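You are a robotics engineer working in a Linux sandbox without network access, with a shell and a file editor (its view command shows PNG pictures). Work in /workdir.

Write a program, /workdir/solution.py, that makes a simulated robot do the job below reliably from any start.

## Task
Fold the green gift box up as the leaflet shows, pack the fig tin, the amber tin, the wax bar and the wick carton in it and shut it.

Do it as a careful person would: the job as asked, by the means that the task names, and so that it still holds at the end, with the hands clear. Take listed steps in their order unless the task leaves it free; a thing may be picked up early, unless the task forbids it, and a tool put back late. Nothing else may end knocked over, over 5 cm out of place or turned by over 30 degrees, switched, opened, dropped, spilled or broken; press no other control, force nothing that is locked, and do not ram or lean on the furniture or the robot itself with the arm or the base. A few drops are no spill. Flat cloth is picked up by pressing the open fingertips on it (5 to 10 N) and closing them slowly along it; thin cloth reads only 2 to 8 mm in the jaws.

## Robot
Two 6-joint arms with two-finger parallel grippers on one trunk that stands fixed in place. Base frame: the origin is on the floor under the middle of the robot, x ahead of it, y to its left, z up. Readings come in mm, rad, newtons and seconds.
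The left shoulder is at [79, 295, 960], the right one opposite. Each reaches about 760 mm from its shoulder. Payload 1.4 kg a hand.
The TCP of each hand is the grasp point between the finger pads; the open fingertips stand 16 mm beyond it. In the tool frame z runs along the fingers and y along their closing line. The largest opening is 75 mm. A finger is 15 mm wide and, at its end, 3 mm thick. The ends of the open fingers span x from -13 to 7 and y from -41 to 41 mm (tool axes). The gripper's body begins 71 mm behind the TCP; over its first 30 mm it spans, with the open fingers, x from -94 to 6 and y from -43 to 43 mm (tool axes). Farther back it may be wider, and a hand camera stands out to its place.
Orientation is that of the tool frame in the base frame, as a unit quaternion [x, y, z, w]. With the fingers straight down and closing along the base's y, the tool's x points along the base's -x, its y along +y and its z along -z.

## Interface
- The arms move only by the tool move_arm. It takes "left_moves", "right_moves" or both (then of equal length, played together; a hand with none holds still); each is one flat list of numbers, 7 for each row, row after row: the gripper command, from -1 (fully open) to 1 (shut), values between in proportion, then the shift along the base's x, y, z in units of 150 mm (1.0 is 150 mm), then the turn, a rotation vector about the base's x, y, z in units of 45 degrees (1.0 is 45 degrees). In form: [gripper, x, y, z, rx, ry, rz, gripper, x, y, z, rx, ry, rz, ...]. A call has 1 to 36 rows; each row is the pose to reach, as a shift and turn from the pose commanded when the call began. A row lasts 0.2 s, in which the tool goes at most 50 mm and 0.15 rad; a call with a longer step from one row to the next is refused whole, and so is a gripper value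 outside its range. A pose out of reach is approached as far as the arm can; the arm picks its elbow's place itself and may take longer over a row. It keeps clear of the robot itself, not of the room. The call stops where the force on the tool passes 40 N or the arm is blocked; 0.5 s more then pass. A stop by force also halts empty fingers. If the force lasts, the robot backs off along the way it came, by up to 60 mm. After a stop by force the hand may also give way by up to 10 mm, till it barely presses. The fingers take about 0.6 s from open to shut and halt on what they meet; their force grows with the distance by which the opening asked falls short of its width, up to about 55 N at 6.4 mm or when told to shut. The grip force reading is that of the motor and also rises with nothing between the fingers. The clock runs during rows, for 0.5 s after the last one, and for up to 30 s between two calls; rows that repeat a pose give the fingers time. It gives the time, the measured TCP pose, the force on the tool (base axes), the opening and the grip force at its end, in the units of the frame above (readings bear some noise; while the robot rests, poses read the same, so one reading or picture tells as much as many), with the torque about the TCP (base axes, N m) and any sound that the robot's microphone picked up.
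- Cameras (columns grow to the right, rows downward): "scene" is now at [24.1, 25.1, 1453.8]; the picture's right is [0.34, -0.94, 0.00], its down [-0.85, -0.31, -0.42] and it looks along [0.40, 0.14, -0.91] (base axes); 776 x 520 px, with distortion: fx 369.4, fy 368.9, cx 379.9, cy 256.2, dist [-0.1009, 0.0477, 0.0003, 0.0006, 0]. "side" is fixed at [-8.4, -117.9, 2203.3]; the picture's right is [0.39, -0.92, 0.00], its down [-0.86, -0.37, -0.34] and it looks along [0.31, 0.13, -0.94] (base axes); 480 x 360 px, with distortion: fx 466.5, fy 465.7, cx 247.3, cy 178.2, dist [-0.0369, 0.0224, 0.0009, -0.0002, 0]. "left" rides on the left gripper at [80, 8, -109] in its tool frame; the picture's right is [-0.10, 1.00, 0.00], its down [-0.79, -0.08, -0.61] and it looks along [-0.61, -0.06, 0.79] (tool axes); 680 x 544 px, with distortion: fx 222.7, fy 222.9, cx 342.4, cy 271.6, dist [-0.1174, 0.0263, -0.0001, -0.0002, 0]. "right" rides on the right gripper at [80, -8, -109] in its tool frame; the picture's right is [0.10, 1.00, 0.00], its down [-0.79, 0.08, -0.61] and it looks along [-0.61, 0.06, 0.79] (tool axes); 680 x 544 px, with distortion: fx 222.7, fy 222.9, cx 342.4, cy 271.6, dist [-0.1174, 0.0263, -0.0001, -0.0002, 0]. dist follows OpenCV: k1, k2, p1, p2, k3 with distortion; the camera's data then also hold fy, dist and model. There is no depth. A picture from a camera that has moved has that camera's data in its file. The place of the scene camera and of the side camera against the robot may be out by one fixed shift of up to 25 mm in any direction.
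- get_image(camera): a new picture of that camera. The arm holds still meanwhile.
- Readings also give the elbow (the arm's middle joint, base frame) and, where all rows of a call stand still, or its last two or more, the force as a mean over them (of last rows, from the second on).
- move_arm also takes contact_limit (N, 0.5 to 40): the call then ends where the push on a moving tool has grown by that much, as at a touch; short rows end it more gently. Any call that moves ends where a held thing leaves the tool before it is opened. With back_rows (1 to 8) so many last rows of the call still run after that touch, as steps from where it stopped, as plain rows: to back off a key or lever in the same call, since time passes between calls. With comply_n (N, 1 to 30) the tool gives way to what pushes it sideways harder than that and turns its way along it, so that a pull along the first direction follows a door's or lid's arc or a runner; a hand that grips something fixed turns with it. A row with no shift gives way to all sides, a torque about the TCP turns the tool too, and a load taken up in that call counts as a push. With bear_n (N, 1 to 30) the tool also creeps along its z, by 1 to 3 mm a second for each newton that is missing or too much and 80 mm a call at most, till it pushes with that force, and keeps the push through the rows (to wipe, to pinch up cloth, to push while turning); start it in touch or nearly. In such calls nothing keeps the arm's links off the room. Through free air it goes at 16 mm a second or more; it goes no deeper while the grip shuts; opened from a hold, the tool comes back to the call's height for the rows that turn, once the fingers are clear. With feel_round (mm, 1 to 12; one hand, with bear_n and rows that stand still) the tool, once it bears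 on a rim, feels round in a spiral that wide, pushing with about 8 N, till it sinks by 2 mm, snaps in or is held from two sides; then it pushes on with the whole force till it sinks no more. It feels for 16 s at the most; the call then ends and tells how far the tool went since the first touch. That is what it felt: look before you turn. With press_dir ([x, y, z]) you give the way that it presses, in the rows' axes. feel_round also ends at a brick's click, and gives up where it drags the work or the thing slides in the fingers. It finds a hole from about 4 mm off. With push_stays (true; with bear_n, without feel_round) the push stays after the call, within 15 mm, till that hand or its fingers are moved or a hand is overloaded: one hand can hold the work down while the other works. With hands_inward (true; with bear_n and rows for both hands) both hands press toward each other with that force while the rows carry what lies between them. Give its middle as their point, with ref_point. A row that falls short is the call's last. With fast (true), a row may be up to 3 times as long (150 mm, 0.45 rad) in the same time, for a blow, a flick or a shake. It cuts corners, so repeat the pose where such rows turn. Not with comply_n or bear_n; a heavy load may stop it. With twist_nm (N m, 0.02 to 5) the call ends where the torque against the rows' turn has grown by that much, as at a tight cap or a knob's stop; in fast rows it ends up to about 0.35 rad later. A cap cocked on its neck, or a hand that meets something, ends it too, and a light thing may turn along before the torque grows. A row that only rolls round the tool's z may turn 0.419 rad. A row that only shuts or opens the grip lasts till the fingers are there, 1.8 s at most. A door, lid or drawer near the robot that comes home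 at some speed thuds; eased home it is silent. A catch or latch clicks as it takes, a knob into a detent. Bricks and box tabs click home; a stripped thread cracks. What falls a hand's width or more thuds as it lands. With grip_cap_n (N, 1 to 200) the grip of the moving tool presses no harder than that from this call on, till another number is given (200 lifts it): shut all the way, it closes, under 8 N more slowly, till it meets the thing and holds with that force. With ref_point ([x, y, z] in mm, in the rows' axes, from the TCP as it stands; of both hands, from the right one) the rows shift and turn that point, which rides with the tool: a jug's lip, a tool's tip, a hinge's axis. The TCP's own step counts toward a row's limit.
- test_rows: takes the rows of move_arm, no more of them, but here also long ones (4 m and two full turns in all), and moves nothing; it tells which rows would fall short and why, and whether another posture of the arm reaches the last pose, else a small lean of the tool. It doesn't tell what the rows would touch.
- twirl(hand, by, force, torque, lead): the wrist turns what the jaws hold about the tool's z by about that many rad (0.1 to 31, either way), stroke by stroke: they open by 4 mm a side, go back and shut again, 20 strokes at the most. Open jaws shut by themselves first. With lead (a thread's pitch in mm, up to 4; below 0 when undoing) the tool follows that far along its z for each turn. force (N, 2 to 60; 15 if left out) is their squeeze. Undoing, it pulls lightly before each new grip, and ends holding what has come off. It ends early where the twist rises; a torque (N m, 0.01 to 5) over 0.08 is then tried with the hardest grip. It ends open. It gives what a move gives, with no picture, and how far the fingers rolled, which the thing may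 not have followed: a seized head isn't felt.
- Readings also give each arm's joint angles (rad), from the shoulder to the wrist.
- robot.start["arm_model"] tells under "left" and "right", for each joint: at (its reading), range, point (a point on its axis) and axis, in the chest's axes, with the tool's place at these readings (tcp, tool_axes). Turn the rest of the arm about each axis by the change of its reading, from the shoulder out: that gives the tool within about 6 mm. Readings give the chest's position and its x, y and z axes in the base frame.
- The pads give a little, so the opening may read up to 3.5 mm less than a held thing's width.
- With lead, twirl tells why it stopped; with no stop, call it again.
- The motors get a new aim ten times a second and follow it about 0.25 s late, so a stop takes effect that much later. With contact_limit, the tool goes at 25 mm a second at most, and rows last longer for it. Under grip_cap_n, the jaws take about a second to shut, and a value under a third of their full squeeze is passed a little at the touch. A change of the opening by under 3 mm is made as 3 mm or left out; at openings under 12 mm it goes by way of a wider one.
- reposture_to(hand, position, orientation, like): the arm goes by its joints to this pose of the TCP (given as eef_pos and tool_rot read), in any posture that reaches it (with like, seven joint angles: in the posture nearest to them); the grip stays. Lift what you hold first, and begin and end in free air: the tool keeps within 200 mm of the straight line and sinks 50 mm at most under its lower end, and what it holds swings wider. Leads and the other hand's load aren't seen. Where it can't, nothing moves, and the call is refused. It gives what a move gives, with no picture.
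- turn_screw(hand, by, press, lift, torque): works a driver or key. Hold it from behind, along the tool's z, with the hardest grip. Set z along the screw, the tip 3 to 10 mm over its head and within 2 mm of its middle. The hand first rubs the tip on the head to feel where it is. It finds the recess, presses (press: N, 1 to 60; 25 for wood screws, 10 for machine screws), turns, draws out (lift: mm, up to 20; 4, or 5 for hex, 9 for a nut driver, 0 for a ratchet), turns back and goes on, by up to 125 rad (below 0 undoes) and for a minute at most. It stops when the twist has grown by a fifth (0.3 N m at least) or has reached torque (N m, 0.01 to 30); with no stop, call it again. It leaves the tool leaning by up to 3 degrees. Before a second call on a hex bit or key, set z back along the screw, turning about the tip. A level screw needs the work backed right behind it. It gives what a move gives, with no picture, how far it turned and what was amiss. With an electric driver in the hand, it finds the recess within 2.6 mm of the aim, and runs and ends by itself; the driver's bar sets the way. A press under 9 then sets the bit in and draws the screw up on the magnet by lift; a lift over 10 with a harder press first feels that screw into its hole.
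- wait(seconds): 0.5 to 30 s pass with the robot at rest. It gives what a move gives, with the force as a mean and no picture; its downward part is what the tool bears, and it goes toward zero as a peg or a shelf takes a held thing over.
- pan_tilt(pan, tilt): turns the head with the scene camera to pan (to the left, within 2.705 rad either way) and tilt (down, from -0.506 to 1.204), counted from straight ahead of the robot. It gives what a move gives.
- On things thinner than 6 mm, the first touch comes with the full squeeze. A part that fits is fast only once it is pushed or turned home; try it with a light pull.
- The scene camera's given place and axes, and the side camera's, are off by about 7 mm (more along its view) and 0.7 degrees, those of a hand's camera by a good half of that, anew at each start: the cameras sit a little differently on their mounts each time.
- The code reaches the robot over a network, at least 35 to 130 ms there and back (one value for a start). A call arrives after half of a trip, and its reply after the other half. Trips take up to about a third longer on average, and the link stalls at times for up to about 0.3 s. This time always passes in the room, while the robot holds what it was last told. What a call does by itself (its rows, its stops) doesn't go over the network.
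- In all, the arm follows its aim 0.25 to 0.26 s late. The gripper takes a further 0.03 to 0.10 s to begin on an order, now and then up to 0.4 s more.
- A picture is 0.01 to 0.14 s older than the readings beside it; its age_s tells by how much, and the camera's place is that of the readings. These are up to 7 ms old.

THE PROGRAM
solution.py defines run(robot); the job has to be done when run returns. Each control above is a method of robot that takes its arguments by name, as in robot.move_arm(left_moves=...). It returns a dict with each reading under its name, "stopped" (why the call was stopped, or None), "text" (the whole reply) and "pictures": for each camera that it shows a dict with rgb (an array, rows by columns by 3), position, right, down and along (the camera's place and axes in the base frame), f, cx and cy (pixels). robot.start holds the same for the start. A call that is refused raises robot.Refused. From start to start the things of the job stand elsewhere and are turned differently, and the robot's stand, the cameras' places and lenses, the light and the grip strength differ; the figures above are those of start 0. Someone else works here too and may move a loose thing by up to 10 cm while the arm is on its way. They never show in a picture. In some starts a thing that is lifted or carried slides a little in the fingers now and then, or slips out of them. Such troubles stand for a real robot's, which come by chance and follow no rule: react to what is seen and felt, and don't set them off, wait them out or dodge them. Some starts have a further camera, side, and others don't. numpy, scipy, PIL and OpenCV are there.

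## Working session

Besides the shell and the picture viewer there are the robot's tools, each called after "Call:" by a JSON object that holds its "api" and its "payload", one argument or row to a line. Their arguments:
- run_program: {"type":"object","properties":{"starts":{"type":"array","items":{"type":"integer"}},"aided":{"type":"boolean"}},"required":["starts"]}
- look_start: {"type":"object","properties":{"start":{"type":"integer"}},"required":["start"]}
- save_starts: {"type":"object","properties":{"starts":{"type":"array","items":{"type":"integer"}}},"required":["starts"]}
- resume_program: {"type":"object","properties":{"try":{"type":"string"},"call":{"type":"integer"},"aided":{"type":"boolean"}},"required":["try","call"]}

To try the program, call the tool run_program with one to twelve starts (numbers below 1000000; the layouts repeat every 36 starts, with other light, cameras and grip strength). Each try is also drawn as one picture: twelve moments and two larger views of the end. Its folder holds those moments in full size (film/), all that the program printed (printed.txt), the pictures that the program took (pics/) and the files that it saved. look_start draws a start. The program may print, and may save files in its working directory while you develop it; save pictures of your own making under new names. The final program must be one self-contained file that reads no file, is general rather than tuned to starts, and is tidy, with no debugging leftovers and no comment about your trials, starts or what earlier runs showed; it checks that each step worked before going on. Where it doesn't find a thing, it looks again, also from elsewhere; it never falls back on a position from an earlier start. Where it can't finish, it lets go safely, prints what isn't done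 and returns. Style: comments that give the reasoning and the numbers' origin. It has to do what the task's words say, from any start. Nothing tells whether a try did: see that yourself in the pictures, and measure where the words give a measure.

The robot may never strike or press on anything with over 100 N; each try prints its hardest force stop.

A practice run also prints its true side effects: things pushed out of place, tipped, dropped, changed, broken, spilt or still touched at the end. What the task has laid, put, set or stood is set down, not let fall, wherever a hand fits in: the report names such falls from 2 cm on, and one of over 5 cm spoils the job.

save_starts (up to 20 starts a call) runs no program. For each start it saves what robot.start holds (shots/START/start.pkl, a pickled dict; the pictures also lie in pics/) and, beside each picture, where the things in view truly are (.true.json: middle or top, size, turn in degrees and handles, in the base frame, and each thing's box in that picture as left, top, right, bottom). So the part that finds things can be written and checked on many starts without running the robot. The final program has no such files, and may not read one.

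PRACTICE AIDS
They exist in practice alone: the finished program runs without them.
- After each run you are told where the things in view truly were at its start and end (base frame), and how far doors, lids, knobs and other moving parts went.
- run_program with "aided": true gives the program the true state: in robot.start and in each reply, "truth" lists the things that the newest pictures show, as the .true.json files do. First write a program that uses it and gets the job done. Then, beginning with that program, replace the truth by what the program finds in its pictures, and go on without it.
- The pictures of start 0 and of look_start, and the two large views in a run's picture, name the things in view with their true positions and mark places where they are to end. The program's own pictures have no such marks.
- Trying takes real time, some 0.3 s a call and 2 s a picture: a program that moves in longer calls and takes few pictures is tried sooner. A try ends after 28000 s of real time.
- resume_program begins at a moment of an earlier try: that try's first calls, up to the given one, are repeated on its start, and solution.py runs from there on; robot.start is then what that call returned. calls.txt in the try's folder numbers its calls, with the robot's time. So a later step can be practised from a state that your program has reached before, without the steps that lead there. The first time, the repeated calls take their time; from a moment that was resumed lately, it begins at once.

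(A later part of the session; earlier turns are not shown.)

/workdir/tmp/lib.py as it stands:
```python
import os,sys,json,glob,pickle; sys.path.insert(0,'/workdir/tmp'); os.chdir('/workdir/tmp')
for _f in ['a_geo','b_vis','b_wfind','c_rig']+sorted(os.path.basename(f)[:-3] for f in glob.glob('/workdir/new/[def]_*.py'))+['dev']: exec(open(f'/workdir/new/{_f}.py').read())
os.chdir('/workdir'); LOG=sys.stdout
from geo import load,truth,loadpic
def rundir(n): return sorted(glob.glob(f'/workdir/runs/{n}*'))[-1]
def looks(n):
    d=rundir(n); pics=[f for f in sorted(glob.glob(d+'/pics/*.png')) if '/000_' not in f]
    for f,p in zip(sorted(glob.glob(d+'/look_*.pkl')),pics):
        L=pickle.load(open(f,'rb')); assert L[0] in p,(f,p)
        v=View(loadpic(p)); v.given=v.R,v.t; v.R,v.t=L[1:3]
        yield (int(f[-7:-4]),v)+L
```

```bash
cd /workdir && awk '/TRY fold the right side 0/,/TRY fold the left front ear 0/' runs/122_start58/log.txt | sed 's/ w0.0 g[34].//' | cut -c1-130 | tail -26; awk '/TRY fold the left back ear 0/,/TRY fold the left back ear 1/' runs/122_start50/log.txt | grep look; sed -n '/^def fit_blank/,$p' new/b_vis.py
```

```text
   look 81 r  109/115 [2 0 1] box [400 -39] 0 off [3 8 -2] 2.2  
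 . 82  r [-0 -100 0] is [-2 -102 -1] F [-1 -4 25] w65.1 g3  
 . 83  r [-0 -96 14] is [-2 -100 13] F [2 1 21] w50.5 g4  rs=32 BOX[398 -42 741 -2 0]
 . 84  r [0 -99 55] is [0 -99 53] F [1 1 0] w74.7 g0  rs=15 BOX[398 -40 741 -2 0]
 . 85  r [-42 -186 117] is [-43 -188 115] F [4 -0 -0] w74.7 g0  
 . 86  l [-0 15 14] is [0 12 16] F [1 0 2]  
 . 87  l [-0 15 0] is [-3 13 1] F [4 -0 16]  
 . 88  r [-0 -150 25] is [1 -150 23] F [-0 -0 2]  
 . 89  r [0 -146 7] is [-0 -145 6] F [0 -1 2]  
   look 90 r  103/140 [1 -3 0] box [399 -36] 0 off [1 4 -2] 2.4 rs=10(15) 
 . 91  r [0 -129 1] is [-3 -125 1] F [1 -3 1]  
 . 92  r [-0 -113 28] is [-2 -113 24] F [2 -5 -2]  rs=45
 . 93  r [-0 -75 34] is [-3 -76 32] F [-0 -3 2]  rs=102
 . 94  r [-0 -66 30] is [-5 -70 26] F [-1 -4 3]  rs=117
 . 95  r [0 -59 23] is [-5 -62 20] F [-3 -3 5]  rs=136
 . 96  r [0 -54 16] is [-5 -61 19] F [-4 -5 9]  rbe=-7 rfe=-7 rs=140
 . 97  r [-0 -52 11] is [-5 -59 17] F [-4 -6 12]  rbe=-17 rfe=-17 rs=144
 . 98  r [-0 -52 11] is [-5 -59 15] F [-1 -7 14]  rbe=-27 rfe=-27 rs=148
 . 99  r [-0 -52 11] is [-5 -58 15] F [-1 -8 15]  rbe=-32 rfe=-32 rs=150
 . 100  r [0 -113 27] is [-1 -115 26] F [0 1 2]  rbe=-13 rfe=-13 rs=84
 . 101  r [-42 -188 117] is [-44 -188 116] F [4 1 0]  
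 . 102  l [-39 261 117] is [-41 261 115] F [2 -1 -1]  
   look 103 s  263/322  box [401 -33] -1 off [3 7 -2] 1.5 rbe=-3(-13) rfe=4(-13) rs=85(84) OFF
  => fold the right side True | ls=89 lfe=-36 lbe=-36 rs=84 rfe=-13 rbe=-13
SAVED fold_sides at call 103
TRY fold the left front ear 0 call 103
   look 110 l  251/258 [1 1 1] box [398 -59] -0 off [8 -4 -1] -1.2  
   look 115 l  192/223 [-2 -1 -0] box [391 -79] 5 off [7 -5 -1] -1.5  
   look 124 s  319/336  box [390 -78] 6 off [6 -5 -1] -1.5 ls=78(76) lbe=40(92) OFF
def fit_blank(view, doubt, folds, loose, seed=None):
    """Fits the blank's rims to a view whose pose is given in the box's frame.

    doubt is the covariance of that pose (mm, rad); loose tells the standard deviation of each fold
    that is to be measured; with a seed the fit starts from a pose drawn at random. Returns the pose's
    correction and new covariance, the folds, and for each rim point in view whether it fits.
    """
    R0, t0, start, view = view.R, view.t, dict(folds), copy(view)
    prior = np.diag(np.r_[np.zeros(6), np.radians(list(loose.values())) ** 2])
    prior[:6, :6] = doubt
    x, weight = np.zeros(len(prior)), np.linalg.inv(prior)
    if seed:
        x[:6] = np.random.default_rng(seed).multivariate_normal(x[:6], doubt)

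    def place():
        view.R, view.t = turned(x[3:6]) @ R0, t0 + x[:3]
        return {**start, **{name: start[name] + np.degrees(a) for name, a in zip(loose, x[6:])}}

    def linearise(k, flat, normal):
        placed = frames(place())
        points = rim_points(placed, flat, RIM_PANEL[k])
        px, G = view.gradient(points)
        g = np.einsum("ni,nij->nj", normal, G)
        columns = [-g, np.cross(g, points - view.t)]
        for name in loose:
            (R, t), (_, pivot, axis, _) = placed[name], PANELS[name]
            moved = np.isin(RIM_PANEL[k], [n for n in PANELS if hangs_on(n, name)])
            columns.append((np.cross(R @ axis, points - R @ pivot - t) * g).sum(1) * moved)
        return px, np.column_stack(columns)

    # The search across the rims narrows from the whole doubt to a few pixels.
    for narrow in (0.5 if seed else 1, 0.5, 0.25, 0.1, 0.03):
        k, flat, normal, line = visible_rims(view, place())
        if len(k) < 10:
            return None
        px, J = linearise(k, flat, normal)
        spread = narrow * np.sqrt(np.einsum("ni,ij,nj->n", J, prior, J))
        found, offset = find_rims(view, px, normal, line, np.minimum(2.2 * spread + 2.5, 45))
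        seen = px + normal * offset[:, None]
        for soft in (1, 0.6, 0.4, 0.3):
            px, J = linearise(k, flat, normal)
            miss = ((seen - px) * normal).sum(1)
            # Neighbouring points err alike, so each counts as a quarter; far misses count little.
            tolerance = np.maximum(0.7, 1.5 * soft * spread)
            w = found / (tolerance ** 2 + miss ** 2) / 4
            posterior = np.linalg.inv(weight + (J.T * w) @ J)
            x += posterior @ (J.T @ (w * miss) - weight @ x)
    fits = found & (np.abs(miss) < np.maximum(1.2, 1.3 * np.linalg.norm(J[:, :3], axis=1)))
    # A rim that has the dark grey of a hand or the glare of the window on one side could not be found,
    # and does not count.
    r, g, _ = np.moveaxis(view.colours(px[:, None] + normal[:, None] * np.array([[-3], [3]])), -1, 0)
    counts = fits | ~(((g - r) / (g + r + 10) < 0.07) & ((g < 0.62 * view.light) | (g > 235))).any(1)
    return Fit(x[:6], posterior[:6, :6], place(), fits[counts])


def best_fit(fits):
    return max((fit for fit in fits if fit and len(fit.fits) >= 40), key=lambda fit: fit.fits.sum() - 0.7 * (~fit.fits).sum(), default=None)


def finger_rims():
    """Points on the outlines of the open fingers as a hand's camera sees them: place, direction, outside."""
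    back = [(6, 41.4, 11.6), (6, 42.4, 6.6), (6, 43.2, 1.6), (6, 44.1, -3.4), (6, 44.9, -8.4), (6, 46.4, -13.4),
            (6, 50.6, -23.4), (6, 54.8, -33.4)]
    pad = [(-7.1, 37.5, 11.5), (-11.3, 37.5, 6.7), (-15.7, 37.5, 2.1), (-19.3, 37.5, -3.3), (-26, 37.5, -14.6),
           (-33.1, 37.5, -25.5)]
    end = [(6, 38.4, 15.9), (6, 39.6, 15.9)]
    rows = np.array([(a + s * (b - a), (b - a) / np.linalg.norm(b - a), outside)
                     for line, outside in ((back, Y), (pad, Z - X), (end, Z))
                     for a, b in zip(np.array(line), np.array(line[1:])) for s in (1 / 6, 1 / 2, 5 / 6)])
    return np.moveaxis(np.concatenate([rows, rows * [1, -1, 1]]), 1, 0)


def fit_mount(view, R0, t0):
    """The pose of a hand's camera in the tool frame, from the open fingers in its picture."""
    points, along, outside = finger_rims()

    def project(x, p=points):
        view.R, view.t = turned(np.radians(x[3:])) @ R0, t0 + x[:3]
        return view.project(p)

    x = np.zeros(6)
    px = project(x)
    normal = (project(x, points + along) - px)[:, ::-1] * [1, -1]
    normal *= (np.sign((normal * (project(x, points + outside) - px)).sum(1)) / np.linalg.norm(normal, axis=1))[:, None]
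    # First the shift and scale of the whole outline, within the mount's stated error; then each point.
    tries = np.array([(a, b, s) for a in np.arange(-18, 19, 1.5) for b in np.arange(-21, 22, 1.5)
                      for s in np.arange(0.92, 1.09, 0.02)])
    tries = px.mean(0) + (px - px.mean(0)) * tries[:, 2, None, None] + tries[:, None, :2]
    rise = np.log((view.colours(tries + 1.5 * normal)[..., 1] + 15) / (view.colours(tries - 1.5 * normal)[..., 1] + 15))
    px = tries[np.clip(rise, -0.1, 0.3).sum(1).argmax()]
    weight = np.diag(np.repeat([3, 0.3], 3) ** -2.0)
    for reach in (3, 2, 2):
        s = np.arange(-reach - 1, reach + 1.1, 0.5)
        level = view.colours(px[:, None] + normal[:, None] * s[:, None])[..., 1] + 15
        rise = (level[:, 4:] - level[:, :-4]) / level.mean(1, keepdims=True)
        found, offset = peak(rise, rise, s[2:-2], 0.1)
        seen = px + normal * offset[:, None]
        for soft in (3, 1, 0.5, 0.5):
            miss = ((seen - project(x)) * normal).sum(1)
            J = np.stack([((project(x + 0.01 * e) - project(x)) * normal).sum(1) / 0.01 for e in np.eye(6)], 1)
            w = 2 * found / (1 + (miss / soft) ** 2)
            x += np.linalg.solve(weight + (J.T * w) @ J, J.T @ (w * miss) - weight @ x)
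        px = project(x)
    return view.R, view.t
```

```bash
cd /workdir && awk '/TRY fold the left front ear 0/,/TRY fold the right front ear 2/' runs/122_start58/log.txt | sed 's/ w0.0 g[34].//' | cut -c1-130 | grep -E "TRY|look|rs=" | grep -v "=>"; cat tmp/v.py; python tmp/v.py 122_start58 103 135
```

```text
TRY fold the left front ear 0 call 103
   look 111 s  275/329  box [401 -32] -1 off [3 8 -2] 1.5 rfe=5(-13) rbe=-3(-13) lfe=94(92) ls=85(82) OFF
TRY fold the left back ear 0 call 111
   look 119 s  279/308  box [400 -32] -0 off [2 8 -2] 1.5 rbe=-3(-13) rfe=6(-13) lbe=91(91) ls=79(76) OFF
TRY fold the right front ear 0 call 119
 . 122  r [-107 -102 22] is [-112 -126 16] F [-0 -2 5]  rbe=-2 rfe=-1 rs=23
 . 123  r [-23 -72 22] is [-24 -83 22] F [1 1 0]  rbe=-4 rfe=-4 rs=47
   look 127 s  259/322  box [401 -31] -1 off [3 8 -2] 2.1 rs=87(48) rfe=3(-4) OFF
TRY fold the right front ear 1 call 127
 . 130  r [-106 -105 22] is [-107 -105 23] F [1 0 2]  rs=44
 . 131  r [-23 -72 22] is [-27 -86 18] F [1 2 -0]  rs=47
   look 135 s  253/322  box [401 -31] -1 off [3 8 -2] 2.1 rs=89(48) rfe=4(-4) OFF
TRY fold the right front ear 2 call 135
# v.py run n... : draws looks (prior=cyan not shown; fit=magenta)
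exec(open('/workdir/tmp/lib.py').read())
ims=[]; d=rundir(sys.argv[1]); pics=[f for f in sorted(glob.glob(d+'/pics/*.png')) if '/000_' not in f]
def look(n):
    L=pickle.load(open(d+'/look_%03d.pkl'%n,'rb')); calls=[l for l in open(d+'/calls.txt') if 'get_image' in l]
    k=[int(l.split()[0].rstrip(':')) for l in calls]; k=k[len(k)-len(pics):]; v=View(loadpic(pics[k.index(L[1])])); v.given=v.R,v.t; v.R,v.t=L[2:4]; return v,L
if __name__=='__main__':
  for n in map(int,sys.argv[2:]):
    v,L=look(n)
    if L[7]: v.R,v.t=turned(L[7][0][3:])@v.R,v.t+L[7][0][:3]
    im=draw(v,L[7][1] if L[7] else L[5]); ims.append(cv2.resize(im[::-1,::-1] if L[0]!='scene' else im[:,48:728],(680,544)))
  cv2.imwrite('tmp/a.png',np.hstack(ims)[...,::-1])
```

View /workdir/tmp/a.png

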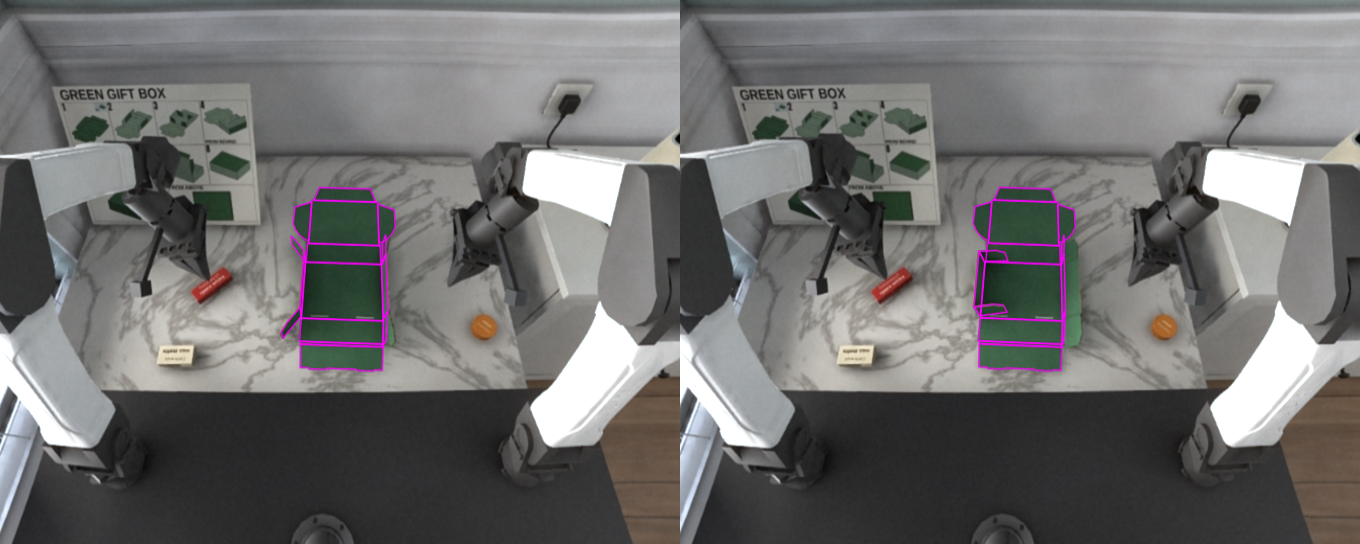

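```bash
cd /workdir && ls && wc -l new/*.py && cat mk.sh && cat R && cat U
```

```text
D
F
L
R
S
T
U
__pycache__
mk.sh
new
old1
old2
pics
runs
shots
solution.py
src
start0
tmp
   264 new/a_geo.py
   230 new/b_vis.py
   180 new/b_wfind.py
   361 new/c_rig.py
   482 new/d_moves.py
   131 new/dev.py
   121 new/e_plan.py
   644 new/f_steps.py
  2413 total
cd /workdir/new; cat a_geo.py b_vis.py b_wfind.py c_rig.py [def]_*.py > ../tmp/final.py; cd ..; cp tmp/final.py solution.py
[ "$1" = final ] || cat new/dev.py tmp/e.py >> solution.py; python -m py_compile solution.py
#!/bin/sh
# R run : short report of a batch
for d in runs/${1}_*; do echo "== $d $(grep -E '^END' $d/log.txt | cut -c1-110)"; grep -E "^(TRY.* [1-9] call|BLOCKED)" $d/log.txt | cut -c1-70 | awk '{printf "%s; ",$0} END{if(NR)print ""}' | cut -c1-${2:-420}; grep -oE "the [a-z ]+ leant on[^']*" $d/log.txt | sort | uniq -c | head -3; grep FINAL $d/log.txt | sed 's/[lr][fb]e=[0-9]* //g; s/[lr]s=[0-9]* //g' | cut -c1-170; done
#!/bin/sh
# U run from to [width]
awk "/$2/,/$3/" runs/$1*/log.txt | sed "s/ w0.0 g[34].//; s/^ \. //; s/\['stops so far[^']*'\]//" | grep -v "left the tool" | cut -c1-${4:-125}
```

```bash
cd /workdir && cat new/f_steps.py
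```

```text
def haul(rig):
    """Slides the box to its stand, held by a standing side; a wide turn takes several holds."""
    for _ in range(7):
        if rig.at_stand(12, 4):
            return

        def grasp(side, roll, nod, f, depth, angle=90, width=None, lift=0):
            """A hold on a side, with the box the fraction f of its way along."""
            x, y, yaw = rig.placed() + f * (rig.stand - rig.placed())
            tip, M = (WALL - depth) * ray(angle) + (0, HALF_V, lift), np.diag([1, SIDE[side], 1])
            R = rz(yaw) @ M @ rx(angle - 90) @ M @ rz(roll) @ ry(-nod) @ DOWN
            return (x, y, rig.box()[1][2]) + rz(yaw) @ M @ tip - R @ TIP, R, width, np.zeros(6)

        # Of all holds, that one is taken which gets the box farthest within the arm's reach.
        steps, options = np.linspace(0, 1, 13), []
        for name, side, roll, nod in product(HANDS, HANDS, (0, 180), (0, 15, 30)):
            angle = rig.folds[side + " side"]
            if angle > 60:
                margins = np.minimum.accumulate([min(margin(rig, name, *grasp(side, roll, nod, f, depth, a)[:2])
                                                     for depth in (28, -30) for a in {90, 90 if f else angle}) for f in steps])
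                n = (margins > 0.7).sum()
                options.append((n, min(margins[n - 1], 1.5) - nod / 30 + (side == "left"), name, (side, roll, nod), angle))
        n, _, name, how, angle = max(options)
        if n < 2:
            break
        hand, steps = Hand(rig, name), steps[:n]
        rig.park(OTHER[name])
        hand.go(*hand.rise(), grasp(*how, 0, -30, angle, 40))
        hand.look()
        hand.go(grasp(*how, 0, 28, angle), step=15)
        hand.grip(0)
        hand.go(grasp(*how, 0, 28, angle), rest=3)
        # Lifted by 3 mm, the card does not drag under the weight of the sagging hand.
        hand.go(*(grasp(*how, f, 28, lift=3) for f in steps), grasp(*how, steps[-1], 28), step=20, turn=0.08)
        rig.place(rig.placed() + steps[-1] * (rig.stand - rig.placed()))
        rig.unsure(5, 3)
        hand.grip(40)
        hand.go(grasp(*how, 0, 28), grasp(*how, 0, 28), grasp(*how, 0, -30), step=15)
        hand.look()
        hand.park()
    raise Unfinished("the box could not be moved to where the hands can work on it")


# ---------------------------------------------------------------- the goods

# Places in the box (u, v), in the order of packing, and the hand that packs each. They leave 18 mm to
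# the sides for the fingers and the wings, and 11 mm to the front wall for the flap.
SEATS = {"fig tin": (-28, -40, "right"), "amber tin": (28.5, -40, "right"), "wax bar": (3, 48.5, "left"), "wick carton": (3, 6.5, "left")}
# The fingertips grip 3 mm over the table. Leaning by 20 degrees, the hand reaches all over the table,
# and its body clears the box's walls; other leans serve to move a thing out of a tight spot.
GRIP_HEIGHT, PACK_NOD = 3, 20
NODS = -30, -15, 0, 10, 20, 30, 38, 44, 48


def across(name):
    """The width by which a thing is gripped."""
    return np.ptp(GOODS[name][0][:, 1])


def in_hand(name, nod, scale=1.0):
    """The corners of a held thing in the tool frame."""
    return (scale * GOODS[name][0] + (0, 0, 9 - GRIP_HEIGHT)) @ ry(-nod) @ DOWN + TIP


def top_rim(name, pose):
    """Points round the top of a thing that lies at a pose."""
    top = GOODS[name][0][GOODS[name][0][:, 2] > 0]
    if len(top) == 4:
        top = np.vstack([np.linspace(top[i], top[j], 8) for i, j in ((0, 1), (1, 3), (3, 2), (2, 0))])
    return top * (1, 1, 2) @ rz(pose[2]).T + (*pose[:2], TABLE)


def over(rig, place, z, yaw, nod, width=None, push=0):
    """A waypoint with the fingertips z over a place of the table; the hand faces and leans toward yaw."""
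    R = rz(yaw) @ ry(-nod) @ DOWN
    return np.array([*place[:2], rig.box()[1][2] + z]) - R @ TIP, R, width, np.r_[down(push), 0, 0, 0]


def seat(rig, name):
    """The pose of a thing in the box; its yaw is also the way that the hand faces as it puts it there."""
    (u, v, hand), (B, origin) = SEATS[name], rig.box()
    return np.array([*(origin + B @ (u, v, 0))[:2], rig.placed()[2] + 180 * (hand == "right")])


def seat_moves(rig):
    """What the packing asks of the hands at the box, for the choice of its stand."""
    for name, (*_, hand) in SEATS.items():
        pose = seat(rig, name)
        rig.laden.append(pose * (1, 1, 0))
        rig.move({hand: [over(rig, pose, z, pose[2], PACK_NOD) for z in (75, GRIP_HEIGHT)]})
        rig.park(hand)


def obstacles(rig, name):
    """Points on the standing card and on the other goods."""
    rims = rig.rims()
    return np.vstack([rims[rims[:, 2] > TABLE + 6], *(top_rim(other, pose) for other, pose in rig.goods.items() if other != name),
                      (0, 0, 0)])


def shortfall(points, others, gap):
    """How much higher points would have to be to clear all others that lie within a gap of them in plan."""
    return ((others[:, 2] + 6 - points[:, 2:]) * (cdist(points[:, :2], others[:, :2]) < gap)).max()


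def grip_margin(rig, name, hand, place, yaw, nod, others, width=None):
    """How safely a hand can come down round a thing at a place."""
    (p, R, *_), width = over(rig, place, GRIP_HEIGHT, yaw, nod), width or across(name) + 22
    fingers = np.array([(x, side * (width / 2 + 2), z) for side in (-1, 1) for x, z in ((2, 16), (-8, 6), (-25, -15), (2, -15))])
    if shortfall(p + HULL @ R.T, others, 28) > 0 or shortfall(p + fingers @ R.T, others, 10) > 0:
        return -1
    return min(1.5, margin(rig, hand, p, R), margin(rig, hand, p + 60 * Z, R))


def hidden(rig, name, hand, pose, yaw, nod):
    """The share of a thing that the card hides from the camera of a hand that stands over it."""
    (p, R, *_), (B, origin) = over(rig, pose, 55, yaw, nod), rig.box()
    return sight_lines(frames(rig.folds), (p + R @ EYE - origin) @ B, (top_rim(name, pose) - origin) @ B)[0].mean()


def grips(rig, name, hand, pose, nods):
    """The ways (margin, yaw, nod) to take a thing that lies at a pose, best first."""
    others, ways = obstacles(rig, name), []
    for yaw, nod in product(range(-180, 180, 20) if "tin" in name else (pose[2], pose[2] + 180), nods):
        value = grip_margin(rig, name, hand, pose, yaw, nod, others)
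        if value > 0 and hidden(rig, name, hand, pose, yaw, nod) > 0.15:
            value = 0.05 + value / 100
        ways.append((value * (1 - abs(nod - PACK_NOD) / 150 - abs(wrap(yaw)) / 3000), yaw, nod))
    return sorted(ways, reverse=True)


def sight(rig, name, view, least=0.8):
    """Notes where a view shows a thing. One that is in full sight covers its outline by 0.85 or more."""
    pose, goodness = locate_good(view, name, lambda place: inside_table(rig, place) > 8)
    if goodness > least:
        rig.goods[name] = pose
    return goodness > least


def find_goods(rig, names):
    """Looks for things from ever more places, till each has been seen in full."""
    missing, views = set(names), []

    def search(camera):
        if missing:
            views.append(rig.over_table(camera))
            missing.difference_update([name for name in missing if sight(rig, name, views[-1])])

    for camera in ("scene", *HANDS):
        search(camera)
    if missing:
        unclamp(rig)
        rig.stand_back()
        for camera in ("scene", *HANDS):
            search(camera)
    for hand, (x, y, yaw) in product(HANDS, ((300, 260, -60), (300, 100, 0), (400, 260, -30), (330, 100, 70))):
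        waypoint = over(rig, (x, SIDE[hand] * y), 190, SIDE[hand] * yaw, 0, 75)
        if missing and margin(rig, hand, *waypoint[:2]) > 0.5:
            rig.park(OTHER[hand])
            rig.move({hand: [waypoint]})
            search(hand)
    for name in missing:
        if not any(sight(rig, name, view, least) for least in (0.72, 0.6) for view in views):
            raise Unfinished(f"the {name} is not to be seen")


def holds(rig, name, hand):
    return abs(rig.opening(hand) - across(name) + 1) < 4


def hover(rig, name, hand, yaw, nod, width):
    """Brings a hand over a thing for a last look from close by, since someone may have moved it. Returns its pose."""
    before, arm = rig.goods[name], Hand(rig, hand)
    unclamp(rig)
    rig.park(OTHER[hand])
    arm.go(*arm.rise(), rig.within_reach(hand, over(rig, before, rig.ceiling(), yaw, nod, width)),
           over(rig, before, 55, yaw, nod), grip_cap_n=200)
    seen = sight(rig, name, rig.over_table(hand), 0.72) or hidden(rig, name, hand, before, yaw, nod) > 0.15
    if not seen or np.linalg.norm((rig.goods[name] - before)[:2]) > 25:
        raise Blocked(f"the {name} is not where it was")
    return rig.goods[name]


def fetch(rig, name, hand, yaw, nod):
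    """Takes hold of a thing. Returns the way that the hand then faces."""
    pose, arm = hover(rig, name, hand, yaw, nod, across(name) + 22), Hand(rig, hand)
    yaw += 0 if "tin" in name else wrap(pose[2] - yaw, 180)
    arm.go(over(rig, pose, 32, yaw, nod), over(rig, pose, 12, yaw, nod), step=10, rest=0)
    arm.go(over(rig, pose, GRIP_HEIGHT, yaw, nod), step=2.5)
    arm.grip(0)
    # 12 N hold all four things and leave no dent in the wax or the carton.
    # Fingertips that bear on the table do not slide with so little, and are eased off it.
    for lift in (0, 3, 6):
        arm.go(over(rig, pose, GRIP_HEIGHT + lift, yaw, nod), rest=5, grip_cap_n=12)
        if rig.opening(hand) < across(name) + 3:
            break
    if not holds(rig, name, hand):
        raise Blocked(f"the {name} is not between the fingers")
    rig.load = name, hand, np.array([*pose[:2], yaw]), nod
    return yaw


def carry(rig, name, hand, start, end, nod, lowest, detours=()):
    """Carries a held thing from one pose to over another, on the way that is the lowest."""
    others, options = obstacles(rig, name), []
    for detour in ([], *([d] for d in detours)):
        corners = [start, *([*d[:2], end[2]] for d in detour), end]
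        way = [over(rig, pose, 0, pose[2], nod) for pose in corners]
        poses = [between(a[:2], b[:2], f) for a, b in zip(way, way[1:]) for f in np.linspace(0, 1, 15)]
        z = max(lowest, *(shortfall(p + np.vstack([HULL, in_hand(name, nod)]) @ R.T, others, 28) + 8 for p, R in poses))
        way = [over(rig, start, min(z, 55), start[2], nod), *(rig.within_reach(hand, over(rig, pose, z, pose[2], nod)) for pose in corners)]
        risk = sum(np.clip(1 - margin(rig, hand, *row), 0, 2) for row in rig.sample({hand: way}, 25, 0.12)[hand])
        options.append((z + 5 * len(detour) + 40 * risk, way))
    rig.move({hand: min(options, key=lambda option: option[0])[1]}, step=25, carrying=True)


def set_down(rig, name, hand, pose, nod, opening):
    arm = Hand(rig, hand)
    arm.go(over(rig, pose, 30, pose[2], nod), over(rig, pose, 14, pose[2], nod), step=12, rest=0, carrying=True)
    arm.go(over(rig, pose, GRIP_HEIGHT, pose[2], nod), step=2.5, carrying=True)
    arm.grip(rig.opening(hand) + opening)
    rig.load = None
    arm.go(over(rig, pose, GRIP_HEIGHT + 1, pose[2], nod), rest=3, grip_cap_n=200)
    arm.go(over(rig, pose, 70, pose[2], nod), step=15)
    rig.goods[name] = pose


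def clearance(name, pose, zone):
    """How far a thing at a pose stays off the points of a zone."""
    return cdist(np.vstack([top_rim(name, pose)[:, :2], pose[:2]]), zone).min()


def drag(rig, name):
    """Slides a bar that the hand cannot get square to, holding it askew, to where it can."""
    hand, start, others = SEATS[name][2], rig.goods[name], obstacles(rig, name)

    def worth(shift):
        gap = min(clearance(name, start + f * shift, others[:, :2]) for f in (0.25, 0.5, 0.75, 1))
        return min(grips(rig, name, hand, start + shift, [PACK_NOD])[0][0], gap / 10,
                   (inside_table(rig, start + shift) - 35) / 10) - np.linalg.norm(shift) / 500

    def safety(way):
        return min(grip_margin(rig, name, hand, start + f * shift, *way, others, 75) for f in (0, 0.5, 1))

    shift = max((d * heading(a) for d in (50, 90) for a in range(0, 360, 30)), key=worth)
    # At 42 degrees, the wide open fingers still have 6 mm to spare on either side of the wax bar.
    way = max(product(start[2] + np.add.outer((0, 180), (-42, -30, -15, 15, 30, 42)).flatten(), NODS), key=safety)
    if safety(way) < 0:
        raise Unfinished(f"the {name} is out of reach")
    pose, arm = hover(rig, name, hand, *way, 75), Hand(rig, hand)
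    arm.go(over(rig, pose, 32, *way), over(rig, pose, GRIP_HEIGHT + 2, *way), step=5)
    arm.grip(0)
    arm.go(over(rig, pose, GRIP_HEIGHT + 2, *way), rest=5, grip_cap_n=12)
    arm.go(over(rig, pose + shift, GRIP_HEIGHT + 2, *way), step=8)
    arm.grip(75)
    arm.go(over(rig, pose + shift, GRIP_HEIGHT + 2, *way), rest=3, grip_cap_n=200)
    arm.go(over(rig, pose + shift, 70, *way), step=15)
    rig.goods[name] = pose + shift


def plan_aside(rig, name, ways, now, later):
    """The grip (yaw, nod) and the new pose for a thing that has to leave a zone, and if it can also a
    later one. Spots are worth their distance from the zones, up to 30 mm, and their safety for the hand."""
    hand, start, others = SEATS[name][2], rig.goods[name], obstacles(rig, name)
    spots = PLAN[::5, ::5, :2].reshape(-1, 2)
    spots = spots[inside_table(rig, spots) > 40]
    gaps = [cKDTree(zone).query(spots)[0] - across(name) / 2 for zone in (now, later, others[:, :2])]
    worth = np.minimum(gaps[0], 30) / 15 + np.minimum(gaps[1], 30) / 20 - np.linalg.norm(spots - start[:2], axis=1) / 1000
    best = -np.inf, None
    for k in np.argsort(-worth):
        if worth[k] + 1.5 < best[0]:
            break
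        if gaps[0][k] > 5 and gaps[2][k] > 28 and np.linalg.norm(spots[k] - SHOULDER[:2] * (1, -SIDE[hand])) < 650:
            for yaw in range(-135, 136, 30):
                pose = np.array([*spots[k], yaw])
                if grip_margin(rig, name, hand, pose, yaw, PACK_NOD, others) > 0.3:
                    spare = min(clearance(name, pose, now), 30) / 15 + min(clearance(name, pose, later), 30) / 20 \
                        - np.linalg.norm(pose[:2] - start[:2]) / 1000
                    for value, *grip in {way[2]: way for way in ways[::-1] if way[0] > 0}.values():
                        value = spare + 1.5 * min(1, value, *(grip_margin(rig, name, hand, pose, yaw, nod, others) for nod in {grip[1], PACK_NOD}))
                        best = max(best, (value, (*grip, pose)), key=lambda option: option[0])
    if best[1] is None:
        raise Unfinished(f"there is no place to put the {name} out of the way")
    return best[1]


def put_aside(rig, name, now, later):
    hand = SEATS[name][2]
    ways = grips(rig, name, hand, rig.goods[name], NODS)
    if ways[0][0] <= 0:
        return drag(rig, name)
    yaw, nod, pose = plan_aside(rig, name, ways, now, later)
    yaw = fetch(rig, name, hand, yaw, nod)
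    carry(rig, name, hand, [*rig.goods[name][:2], yaw], pose, nod, 25)
    set_down(rig, name, hand, pose, nod, 16)


def in_box(rig, name):
    B, origin = rig.box()
< truncated lines 300-313 >
...e hand can take it as the seat needs."""
    hand, (B, origin) = SEATS[name][2], rig.box()
    value, yaw, nod = grips(rig, name, hand, rig.goods[name], [PACK_NOD])[0]
    if value < 0.1:
        return put_aside(rig, name, rig.rims()[:, :2], rig.rims()[:, :2])
    yaw = fetch(rig, name, hand, yaw, nod)
    carry(rig, name, hand, [*rig.goods[name][:2], yaw], seat(rig, name), nod, 70, [origin + B @ (u, v, 0) for u in (0, 60) for v in (-150, 150)])
    view = rig.picture(hand)
    rig.look(hand, view=view)
    pose = seat(rig, name)
    set_down(rig, name, hand, pose - overhang(rig, name, hand, view) * heading(pose[2]), nod, 6)


# ---------------------------------------------------------------- the job

def let_go(rig):
    """Puts back what is carried, opens the fingers and takes both hands away."""
    if rig.load:
        (name, hand, pose, nod), rig.load = rig.load, None
        if holds(rig, name, hand):
            arm, above = Hand(rig, hand), rig.within_reach(hand, over(rig, pose, rig.ceiling(), pose[2], nod))
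            with suppress(Blocked):
                try:
                    arm.go(*arm.rise(), above, step=25, carrying=True)
                except Blocked:
                    rig.jump(hand, above)
                set_down(rig, name, hand, pose, nod, 16)
    for hand in HANDS:
        if hand not in rig.parked:
            arm = Hand(rig, hand)
            # Fingers that are shut on nothing stay so, and those on card open only as far as the box has room.
            arm.grip(75 if rig.opening(hand) > 4 else 30 * (rig.opening(hand) > 0.7))
            with suppress(Blocked):
                arm.go(arm.rise()[0], rest=3, grip_cap_n=200)
    for hand in HANDS:
        try:
            rig.park(hand)
        except Blocked:
            rig.jump(hand, (np.array([260, SIDE[hand] * 370, 1000]), DOWN))
            rig.parked.add(hand)
    rig.clamped = False


def inspect(rig, guesses=({},)):
    """Measures the box with the hands away; if it is not where it was, it is searched on the whole table."""
    rig.park("right")
    if not rig.clamped:
        rig.park("left")
    rig.unsure(3, 2)
    loose = {fold: 6 for guess in guesses for fold in guess}
    with suppress(Blocked):
        if rig.look("scene", loose, guesses):
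            return
    unclamp(rig)
    rig.stand_back()
    view = rig.over_table("scene")
    pose = locate_box(view, rig.folds, rig.placed())
    rig.place((*pose[:2], wrap(pose[2] + 90) - 90))
    rig.unsure(8, 2)
    with suppress(Blocked):
        if rig.look("scene", loose, guesses, view):
            return
    raise Unfinished("the box is not to be seen, or not in any state that is known")


def insist(rig, action, *arguments):
    """For looks and other actions that do no harm when begun anew."""
    for _ in range(2):
        try:
            return action(*arguments)
        except Blocked as why:
            print(why)
            let_go(rig)
    return action(*arguments)


def attempt(rig, what, step, check, tries=5):
    """Does a step till its check, which looks for itself, is content."""
    for _ in range(tries):
        try:
            step()
        except Blocked as why:
            print(f"{what}: {why}")
            let_go(rig)
        if insist(rig, check):
            return
    raise Unfinished(f"could not {what}")


def measure(rig, fold):
    """The angle of a fold, whatever it may be. The panel that it hangs on may have moved too, and a side
    bends its ears back on the table."""
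    parent, ears = PANELS[fold][0], [name for name in FOLDS if "ear" in name and PANELS[name][0] == fold]
    rig.play[fold], moved = 2, {parent: rig.folds[parent]} if parent in rig.play else {}
    inspect(rig, [{**guess, **moved, **dict.fromkeys(ears, bent)} for guess in near(fold, 50, 50) for bent in ((-32, -18, -4) if ears else (0,))])
    return rig.folds[fold]


def fold_step(rig, fold, step, least, tries=5):
    """A step that leaves a fold at an angle of at least so many degrees."""
    begin(rig, fold)
    attempt(rig, f"fold the {fold}", step, lambda: measure(rig, fold) > least, tries)


def make_room(rig, now, later):
    """Puts aside the goods that lie in a zone of the table."""
    def away(name):
        return clearance(name, rig.goods[name], now) > 4

    def check(name):
        if not sight(rig, name, rig.over_table(SEATS[name][2])):
            find_goods(rig, [name])
        return away(name)

    # The thing that is easiest to take goes first, which makes room round the others.
    for _ in GOODS:
        names = [name for name in GOODS if not away(name)]
        if names:
            name = max(names, key=lambda name: grips(rig, name, SEATS[name][2], rig.goods[name], (0, 20))[0][0])
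            attempt(rig, f"put the {name} aside", lambda: put_aside(rig, name, now, later), lambda: check(name), 6)


def find_blank(rig):
    """Turns the head till the scene camera shows the flat blank; there it stays. Returns that view."""
    rig.stand_back()
    for pan, tilt in ((0.0, 1.05), (0.0, 1.15), (0.25, 1.05), (-0.25, 1.05)):
        rig.call("pan_tilt", pan=pan, tilt=tilt)
        view = rig.over_table("scene")
        pose = locate_box(view, {}, (400, 0))
        rig.place((*pose[:2], wrap(pose[2] + 90) - 90))
        rig.P[BOX, BOX] = slid(20, 2)[BOX, BOX] + np.diag([0, 0, 9, 0, 0, 0])
        with suppress(Blocked):
            if rig.look("scene", view=view):
                return view
    raise Unfinished("the blank is not to be seen")


def survey(rig):
    """Finds the blank, the table, the leaflet and the goods, and calibrates both arms on the blank."""
    for hand in HANDS:
        view, (p, R) = View(rig.robot.start["pictures"][hand]), rig.reading(hand)
        rig.mount[hand] = fit_mount(view, R.T @ view.R, (view.t - p) @ R)
    view = insist(rig, find_blank, rig)

    def find_site():
        rig.leaflet = locate_leaflet(rig.over_table("scene", view), rig.placed())
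        # The leaflet stands on the table, if not with the whole of its foot.
        rig.table = locate_table(view, [rig.placed()[:2], rig.leaflet[:2], rig.leaflet[:2] + 330 * heading(rig.leaflet[2] + 90)[:2]])

    find_site()
    # Four looks in postures like those of the work tell the six joints' errors apart.
    for name in HANDS:
        hand = Hand(rig, name, -rig.placed()[2])
        for place, R in (((0, 100, 130), lean(0, 0)), ((-100, 80, 60), lean(-70, 25, -100)),
                         ((60, 100, 70), lean(-90, 30, 30)), ((-20, 40, 50), lean(90, 15))):
            options = (hand.at(np.add(place, (dx, dy, 0)), R) for dx, dy in sorted(product(range(-160, 121, 40), (-80, -40, 0, 40, 80)), key=np.linalg.norm))
            waypoint = next((option for option in options if margin(rig, name, *option[:2]) > 1), None)
            if waypoint:
                try:
                    hand.go(waypoint)
                    hand.look()
                except Blocked:
                    insist(rig, inspect, rig)
        insist(rig, hand.park)
    # The scene camera's own error is now known too.
    find_site()
    insist(rig, find_goods, rig, [name for name in GOODS if not sight(rig, name, view)])
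    rig.first, rig.stands, rig.zones = plan(rig)


def first_ways(rig, side):
    """How a side is best pried and swept up where the blank lies, with nothing yet to move it by: the
    margin, and the arguments of both moves. The side's own hand, with little lean, is preferred."""
    pose = rig.placed()

    def best(move, folds, *more):
        ways = sorted(product(HANDS, (0, 180), (0, 15, 30), *more), key=lambda how: (how[0] != side) + np.abs(how[2:]) @ (0.07, 0.01)[:len(how) - 2])
        found = -np.inf, None
        for rank, how in enumerate(ways):
            price = 0.4 * rank / len(ways)
            if 1 - price > found[0]:
                value = Rehearsal(pose, folds, move, side, *how).margin(rig, pose, found[0] + price) - price
                found = max(found, (value, how), key=lambda option: option[0])
        return found

    values, ways = zip(best(pry, {}), best(sweep, {side + " side": 10}, (0, -70, 70, -130, 160)))
    return min(values), *ways


def plan(rig):
    """Chooses the side to begin with, and a stand for the box in each later step. Returns that side, the
    stands, and the zone of the table that each step needs."""
    pose, ways = rig.placed(), {side: first_ways(rig, side) for side in HANDS}
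    first = max(HANDS, key=lambda side: ways[side][0])
    second, rehearsal = OTHER[first], Rehearsal(pose, {}, side_moves, first, *ways[first][1:])
    stands, zones = {first + " side": pose}, {first + " side": rehearsal.footprint(pose)}

    # The folds as they stand between the steps.
    sides = {fold: 90 if "side" in fold else -33 for fold in FOLDS if "side" in fold or "ear" in fold}
    ears = dict.fromkeys(sides, 90)
    walled = {**ears, **dict.fromkeys(LOCKED, 90)}
    tray = {**walled, "back wall": 32}
    bent = {**tray, **dict.fromkeys(LID_FOLDS, 60)}
    # The lid needs 285 mm to swing round to the right, and the tins a strip beyond that.
    y = max(20, rig.table[1] + 365)
    # Sides and ears are folded with the lid pointing away, so that each hand has its own side. From then on
    # the lid points to the right, and the left hand holds the front wall. Steps of a group share a stand if they can.
    groups = [((385, y - 20, 0), {second + " side": ({fold: sides[fold] for fold in sides if first in fold}, side_moves, second),
                                  **{ear: (sides, ear_moves, ear) for ear in EARS}}),
              ((380, y, -88), {"front wall": (ears, front_moves), "back wall": (walled, back_moves)}),
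              *(((370, 0, yaw), {name: (tray, bend_moves, name)}) for name, (_, _, yaw, _) in LID_FOLDS.items()),
              ((370, 20, -88), {**{wing + " crease": (bent, flatten_moves, wing) for wing in WINGS},
                                "goods": (bent, seat_moves), "lid": (bent, shut_moves)})]
    for wish, steps in groups:
        rehearsals = {name: Rehearsal((0, 0, wish[2]), *step) for name, step in steps.items()}
        common = choose_stand(rig, rehearsals.values(), wish)
        for name, rehearsal in rehearsals.items():
            before, pose, folds = pose, choose_stand(rig, [rehearsal], common, 0.35), steps[name][0]
            # While a wing is creased, the lid is pressed down on the table.
            flat = swept({**folds, "back wall": 0} if "crease" in name else folds, pose, pose)
            stands[name], zones[name] = pose, np.vstack([rehearsal.footprint(pose), swept(folds, before, pose), flat])
    # By the time that the lid is shut, no goods lie about.
    del zones["lid"]
    return first, stands, zones


def begin(rig, step):
    """Clears the table for a step."""
    rig.stand, zones = rig.stands[step], list(rig.zones.values())[list(rig.zones).index(step):]
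    make_room(rig, zones[0], np.vstack(zones))


def fold_sides(rig):
    first, second = rig.first, OTHER[rig.first]
    # Prying hangs on friction and does not take every time, so it is given more tries.
    fold_step(rig, first + " side", lambda: side_moves(rig, first, *first_ways(rig, first)[1:]), 78, 8)
    fold_step(rig, second + " side", lambda: (haul(rig), side_moves(rig, second)), 78, 8)


def fold_ears(rig):
    for ear in EARS:
        fold_step(rig, ear, lambda: (haul(rig), ear_moves(rig, ear)), 65)


def fold_front(rig):
    def check():
        inspect(rig, [dict(zip(FRONT, angles)) for angles in ((90, 90, 90), *product((3, 25, 50), (3, 30, 55), (3, 30, 60)))])
        # The wall springs back to some 50 degrees unless the inner wall is caught. Whether that is by
        # its tabs cannot be seen from above, but they click.
        if rig.folds["front wall"] > 75:
            rig.folds.update(zip(FRONT, (90, 82, 97)))
        return rig.folds["front wall"] > 75 and rig.locked

    begin(rig, "front wall")
    attempt(rig, "turn the box", lambda: haul(rig), lambda: rig.at_stand(12, 4))
    # A pull on a side would spring an inner wall that is only wedged, so the box is left if it is near its stand.
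    attempt(rig, "fold and lock the front wall", lambda: (rig.at_stand(25, 8) or haul(rig), front_moves(rig)), check, 7)
    rig.folds.update(dict.fromkeys(LOCKED, 90))
    rig.play = {fold: sd for fold, sd in rig.play.items() if fold not in LOCKED}


def fold_back(rig):
    rig.play["lid"] = 2
    fold_step(rig, "back wall", lambda: back_moves(rig), 15)
    rig.play["back wall"] = 4


def settle_box(rig):
    """Leaves the box at its stand, and the left hand out of the way."""
    if not rig.at_stand(15, 5):
        rig.park("right")
        clamp(rig)
    unclamp(rig)


def fold_lid_flaps(rig):
    for name in LID_FOLDS:
        fold_step(rig, name, lambda: bend_moves(rig, name), 42)
    for name in WINGS:
        begin(rig, name + " crease")
        attempt(rig, f"crease the {name}", lambda: (settle_box(rig), flatten_moves(rig, name)), lambda: rig.folds[name] > 88 or measure(rig, name) > 85)


def pack_goods(rig):
    def check(name):
        # The walls hide up to a third of a thing in the box.
        if not (sight(rig, name, rig.over_table(SEATS[name][2]), 0.55) and in_box(rig, name)):
            inspect(rig)
            find_goods(rig, [name])
        return in_box(rig, name)

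    begin(rig, "goods")
    attempt(rig, "slide the box into reach", lambda: settle_box(rig), lambda: rig.at_stand(20, 5))
    for name in SEATS:
        attempt(rig, f"pack the {name}", lambda: pack_one(rig, name), lambda: check(name), 8)


def shut_lid(rig):
    open_ = {fold: rig.folds[fold] for fold in ("back wall", "lid", *LID_FOLDS)}

    def turn():
        """How far the lid has come round: 180 degrees when it lies level. Its picture tells that to about 3."""
        return rig.folds["back wall"] + rig.folds["lid"]

    def check():
        inspect(rig, [dict.fromkeys(open_, 90), *({**open_, "back wall": wall, "lid": lid} for wall in (30, 50, 70) for lid in (0, 20, 40, 60))])
        return turn() > 174

    rig.stand = rig.stands["lid"]
    insist(rig, inspect, rig)
    attempt(rig, "shut the lid", lambda: press_moves(rig) if turn() > 150 else shut_moves(rig), check)


# In the leaflet's order.
STAGES = {"finding the things": survey, "the sides": fold_sides, "the ears": fold_ears, "the front wall": fold_front,
          "the back wall": fold_back, "the lid's wings and flap": fold_lid_flaps, "packing": pack_goods, "shutting the lid": shut_lid}


def run(robot):
    rig, left_to_do = Rig(robot), list(STAGES)
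    try:
        for name, stage in STAGES.items():
            stage(rig)
            left_to_do.remove(name)
    except Exception as why:    # whatever it was, the hands have to let go
        print(f"Stopped: {why}. Not done: {', '.join(left_to_do)}.")
    try:
        let_go(rig)
    except Blocked as why:
        print(f"The hands are open, but could not be taken away: {why}")
    if not left_to_do:
        print("The box is folded, packed and shut.")
```

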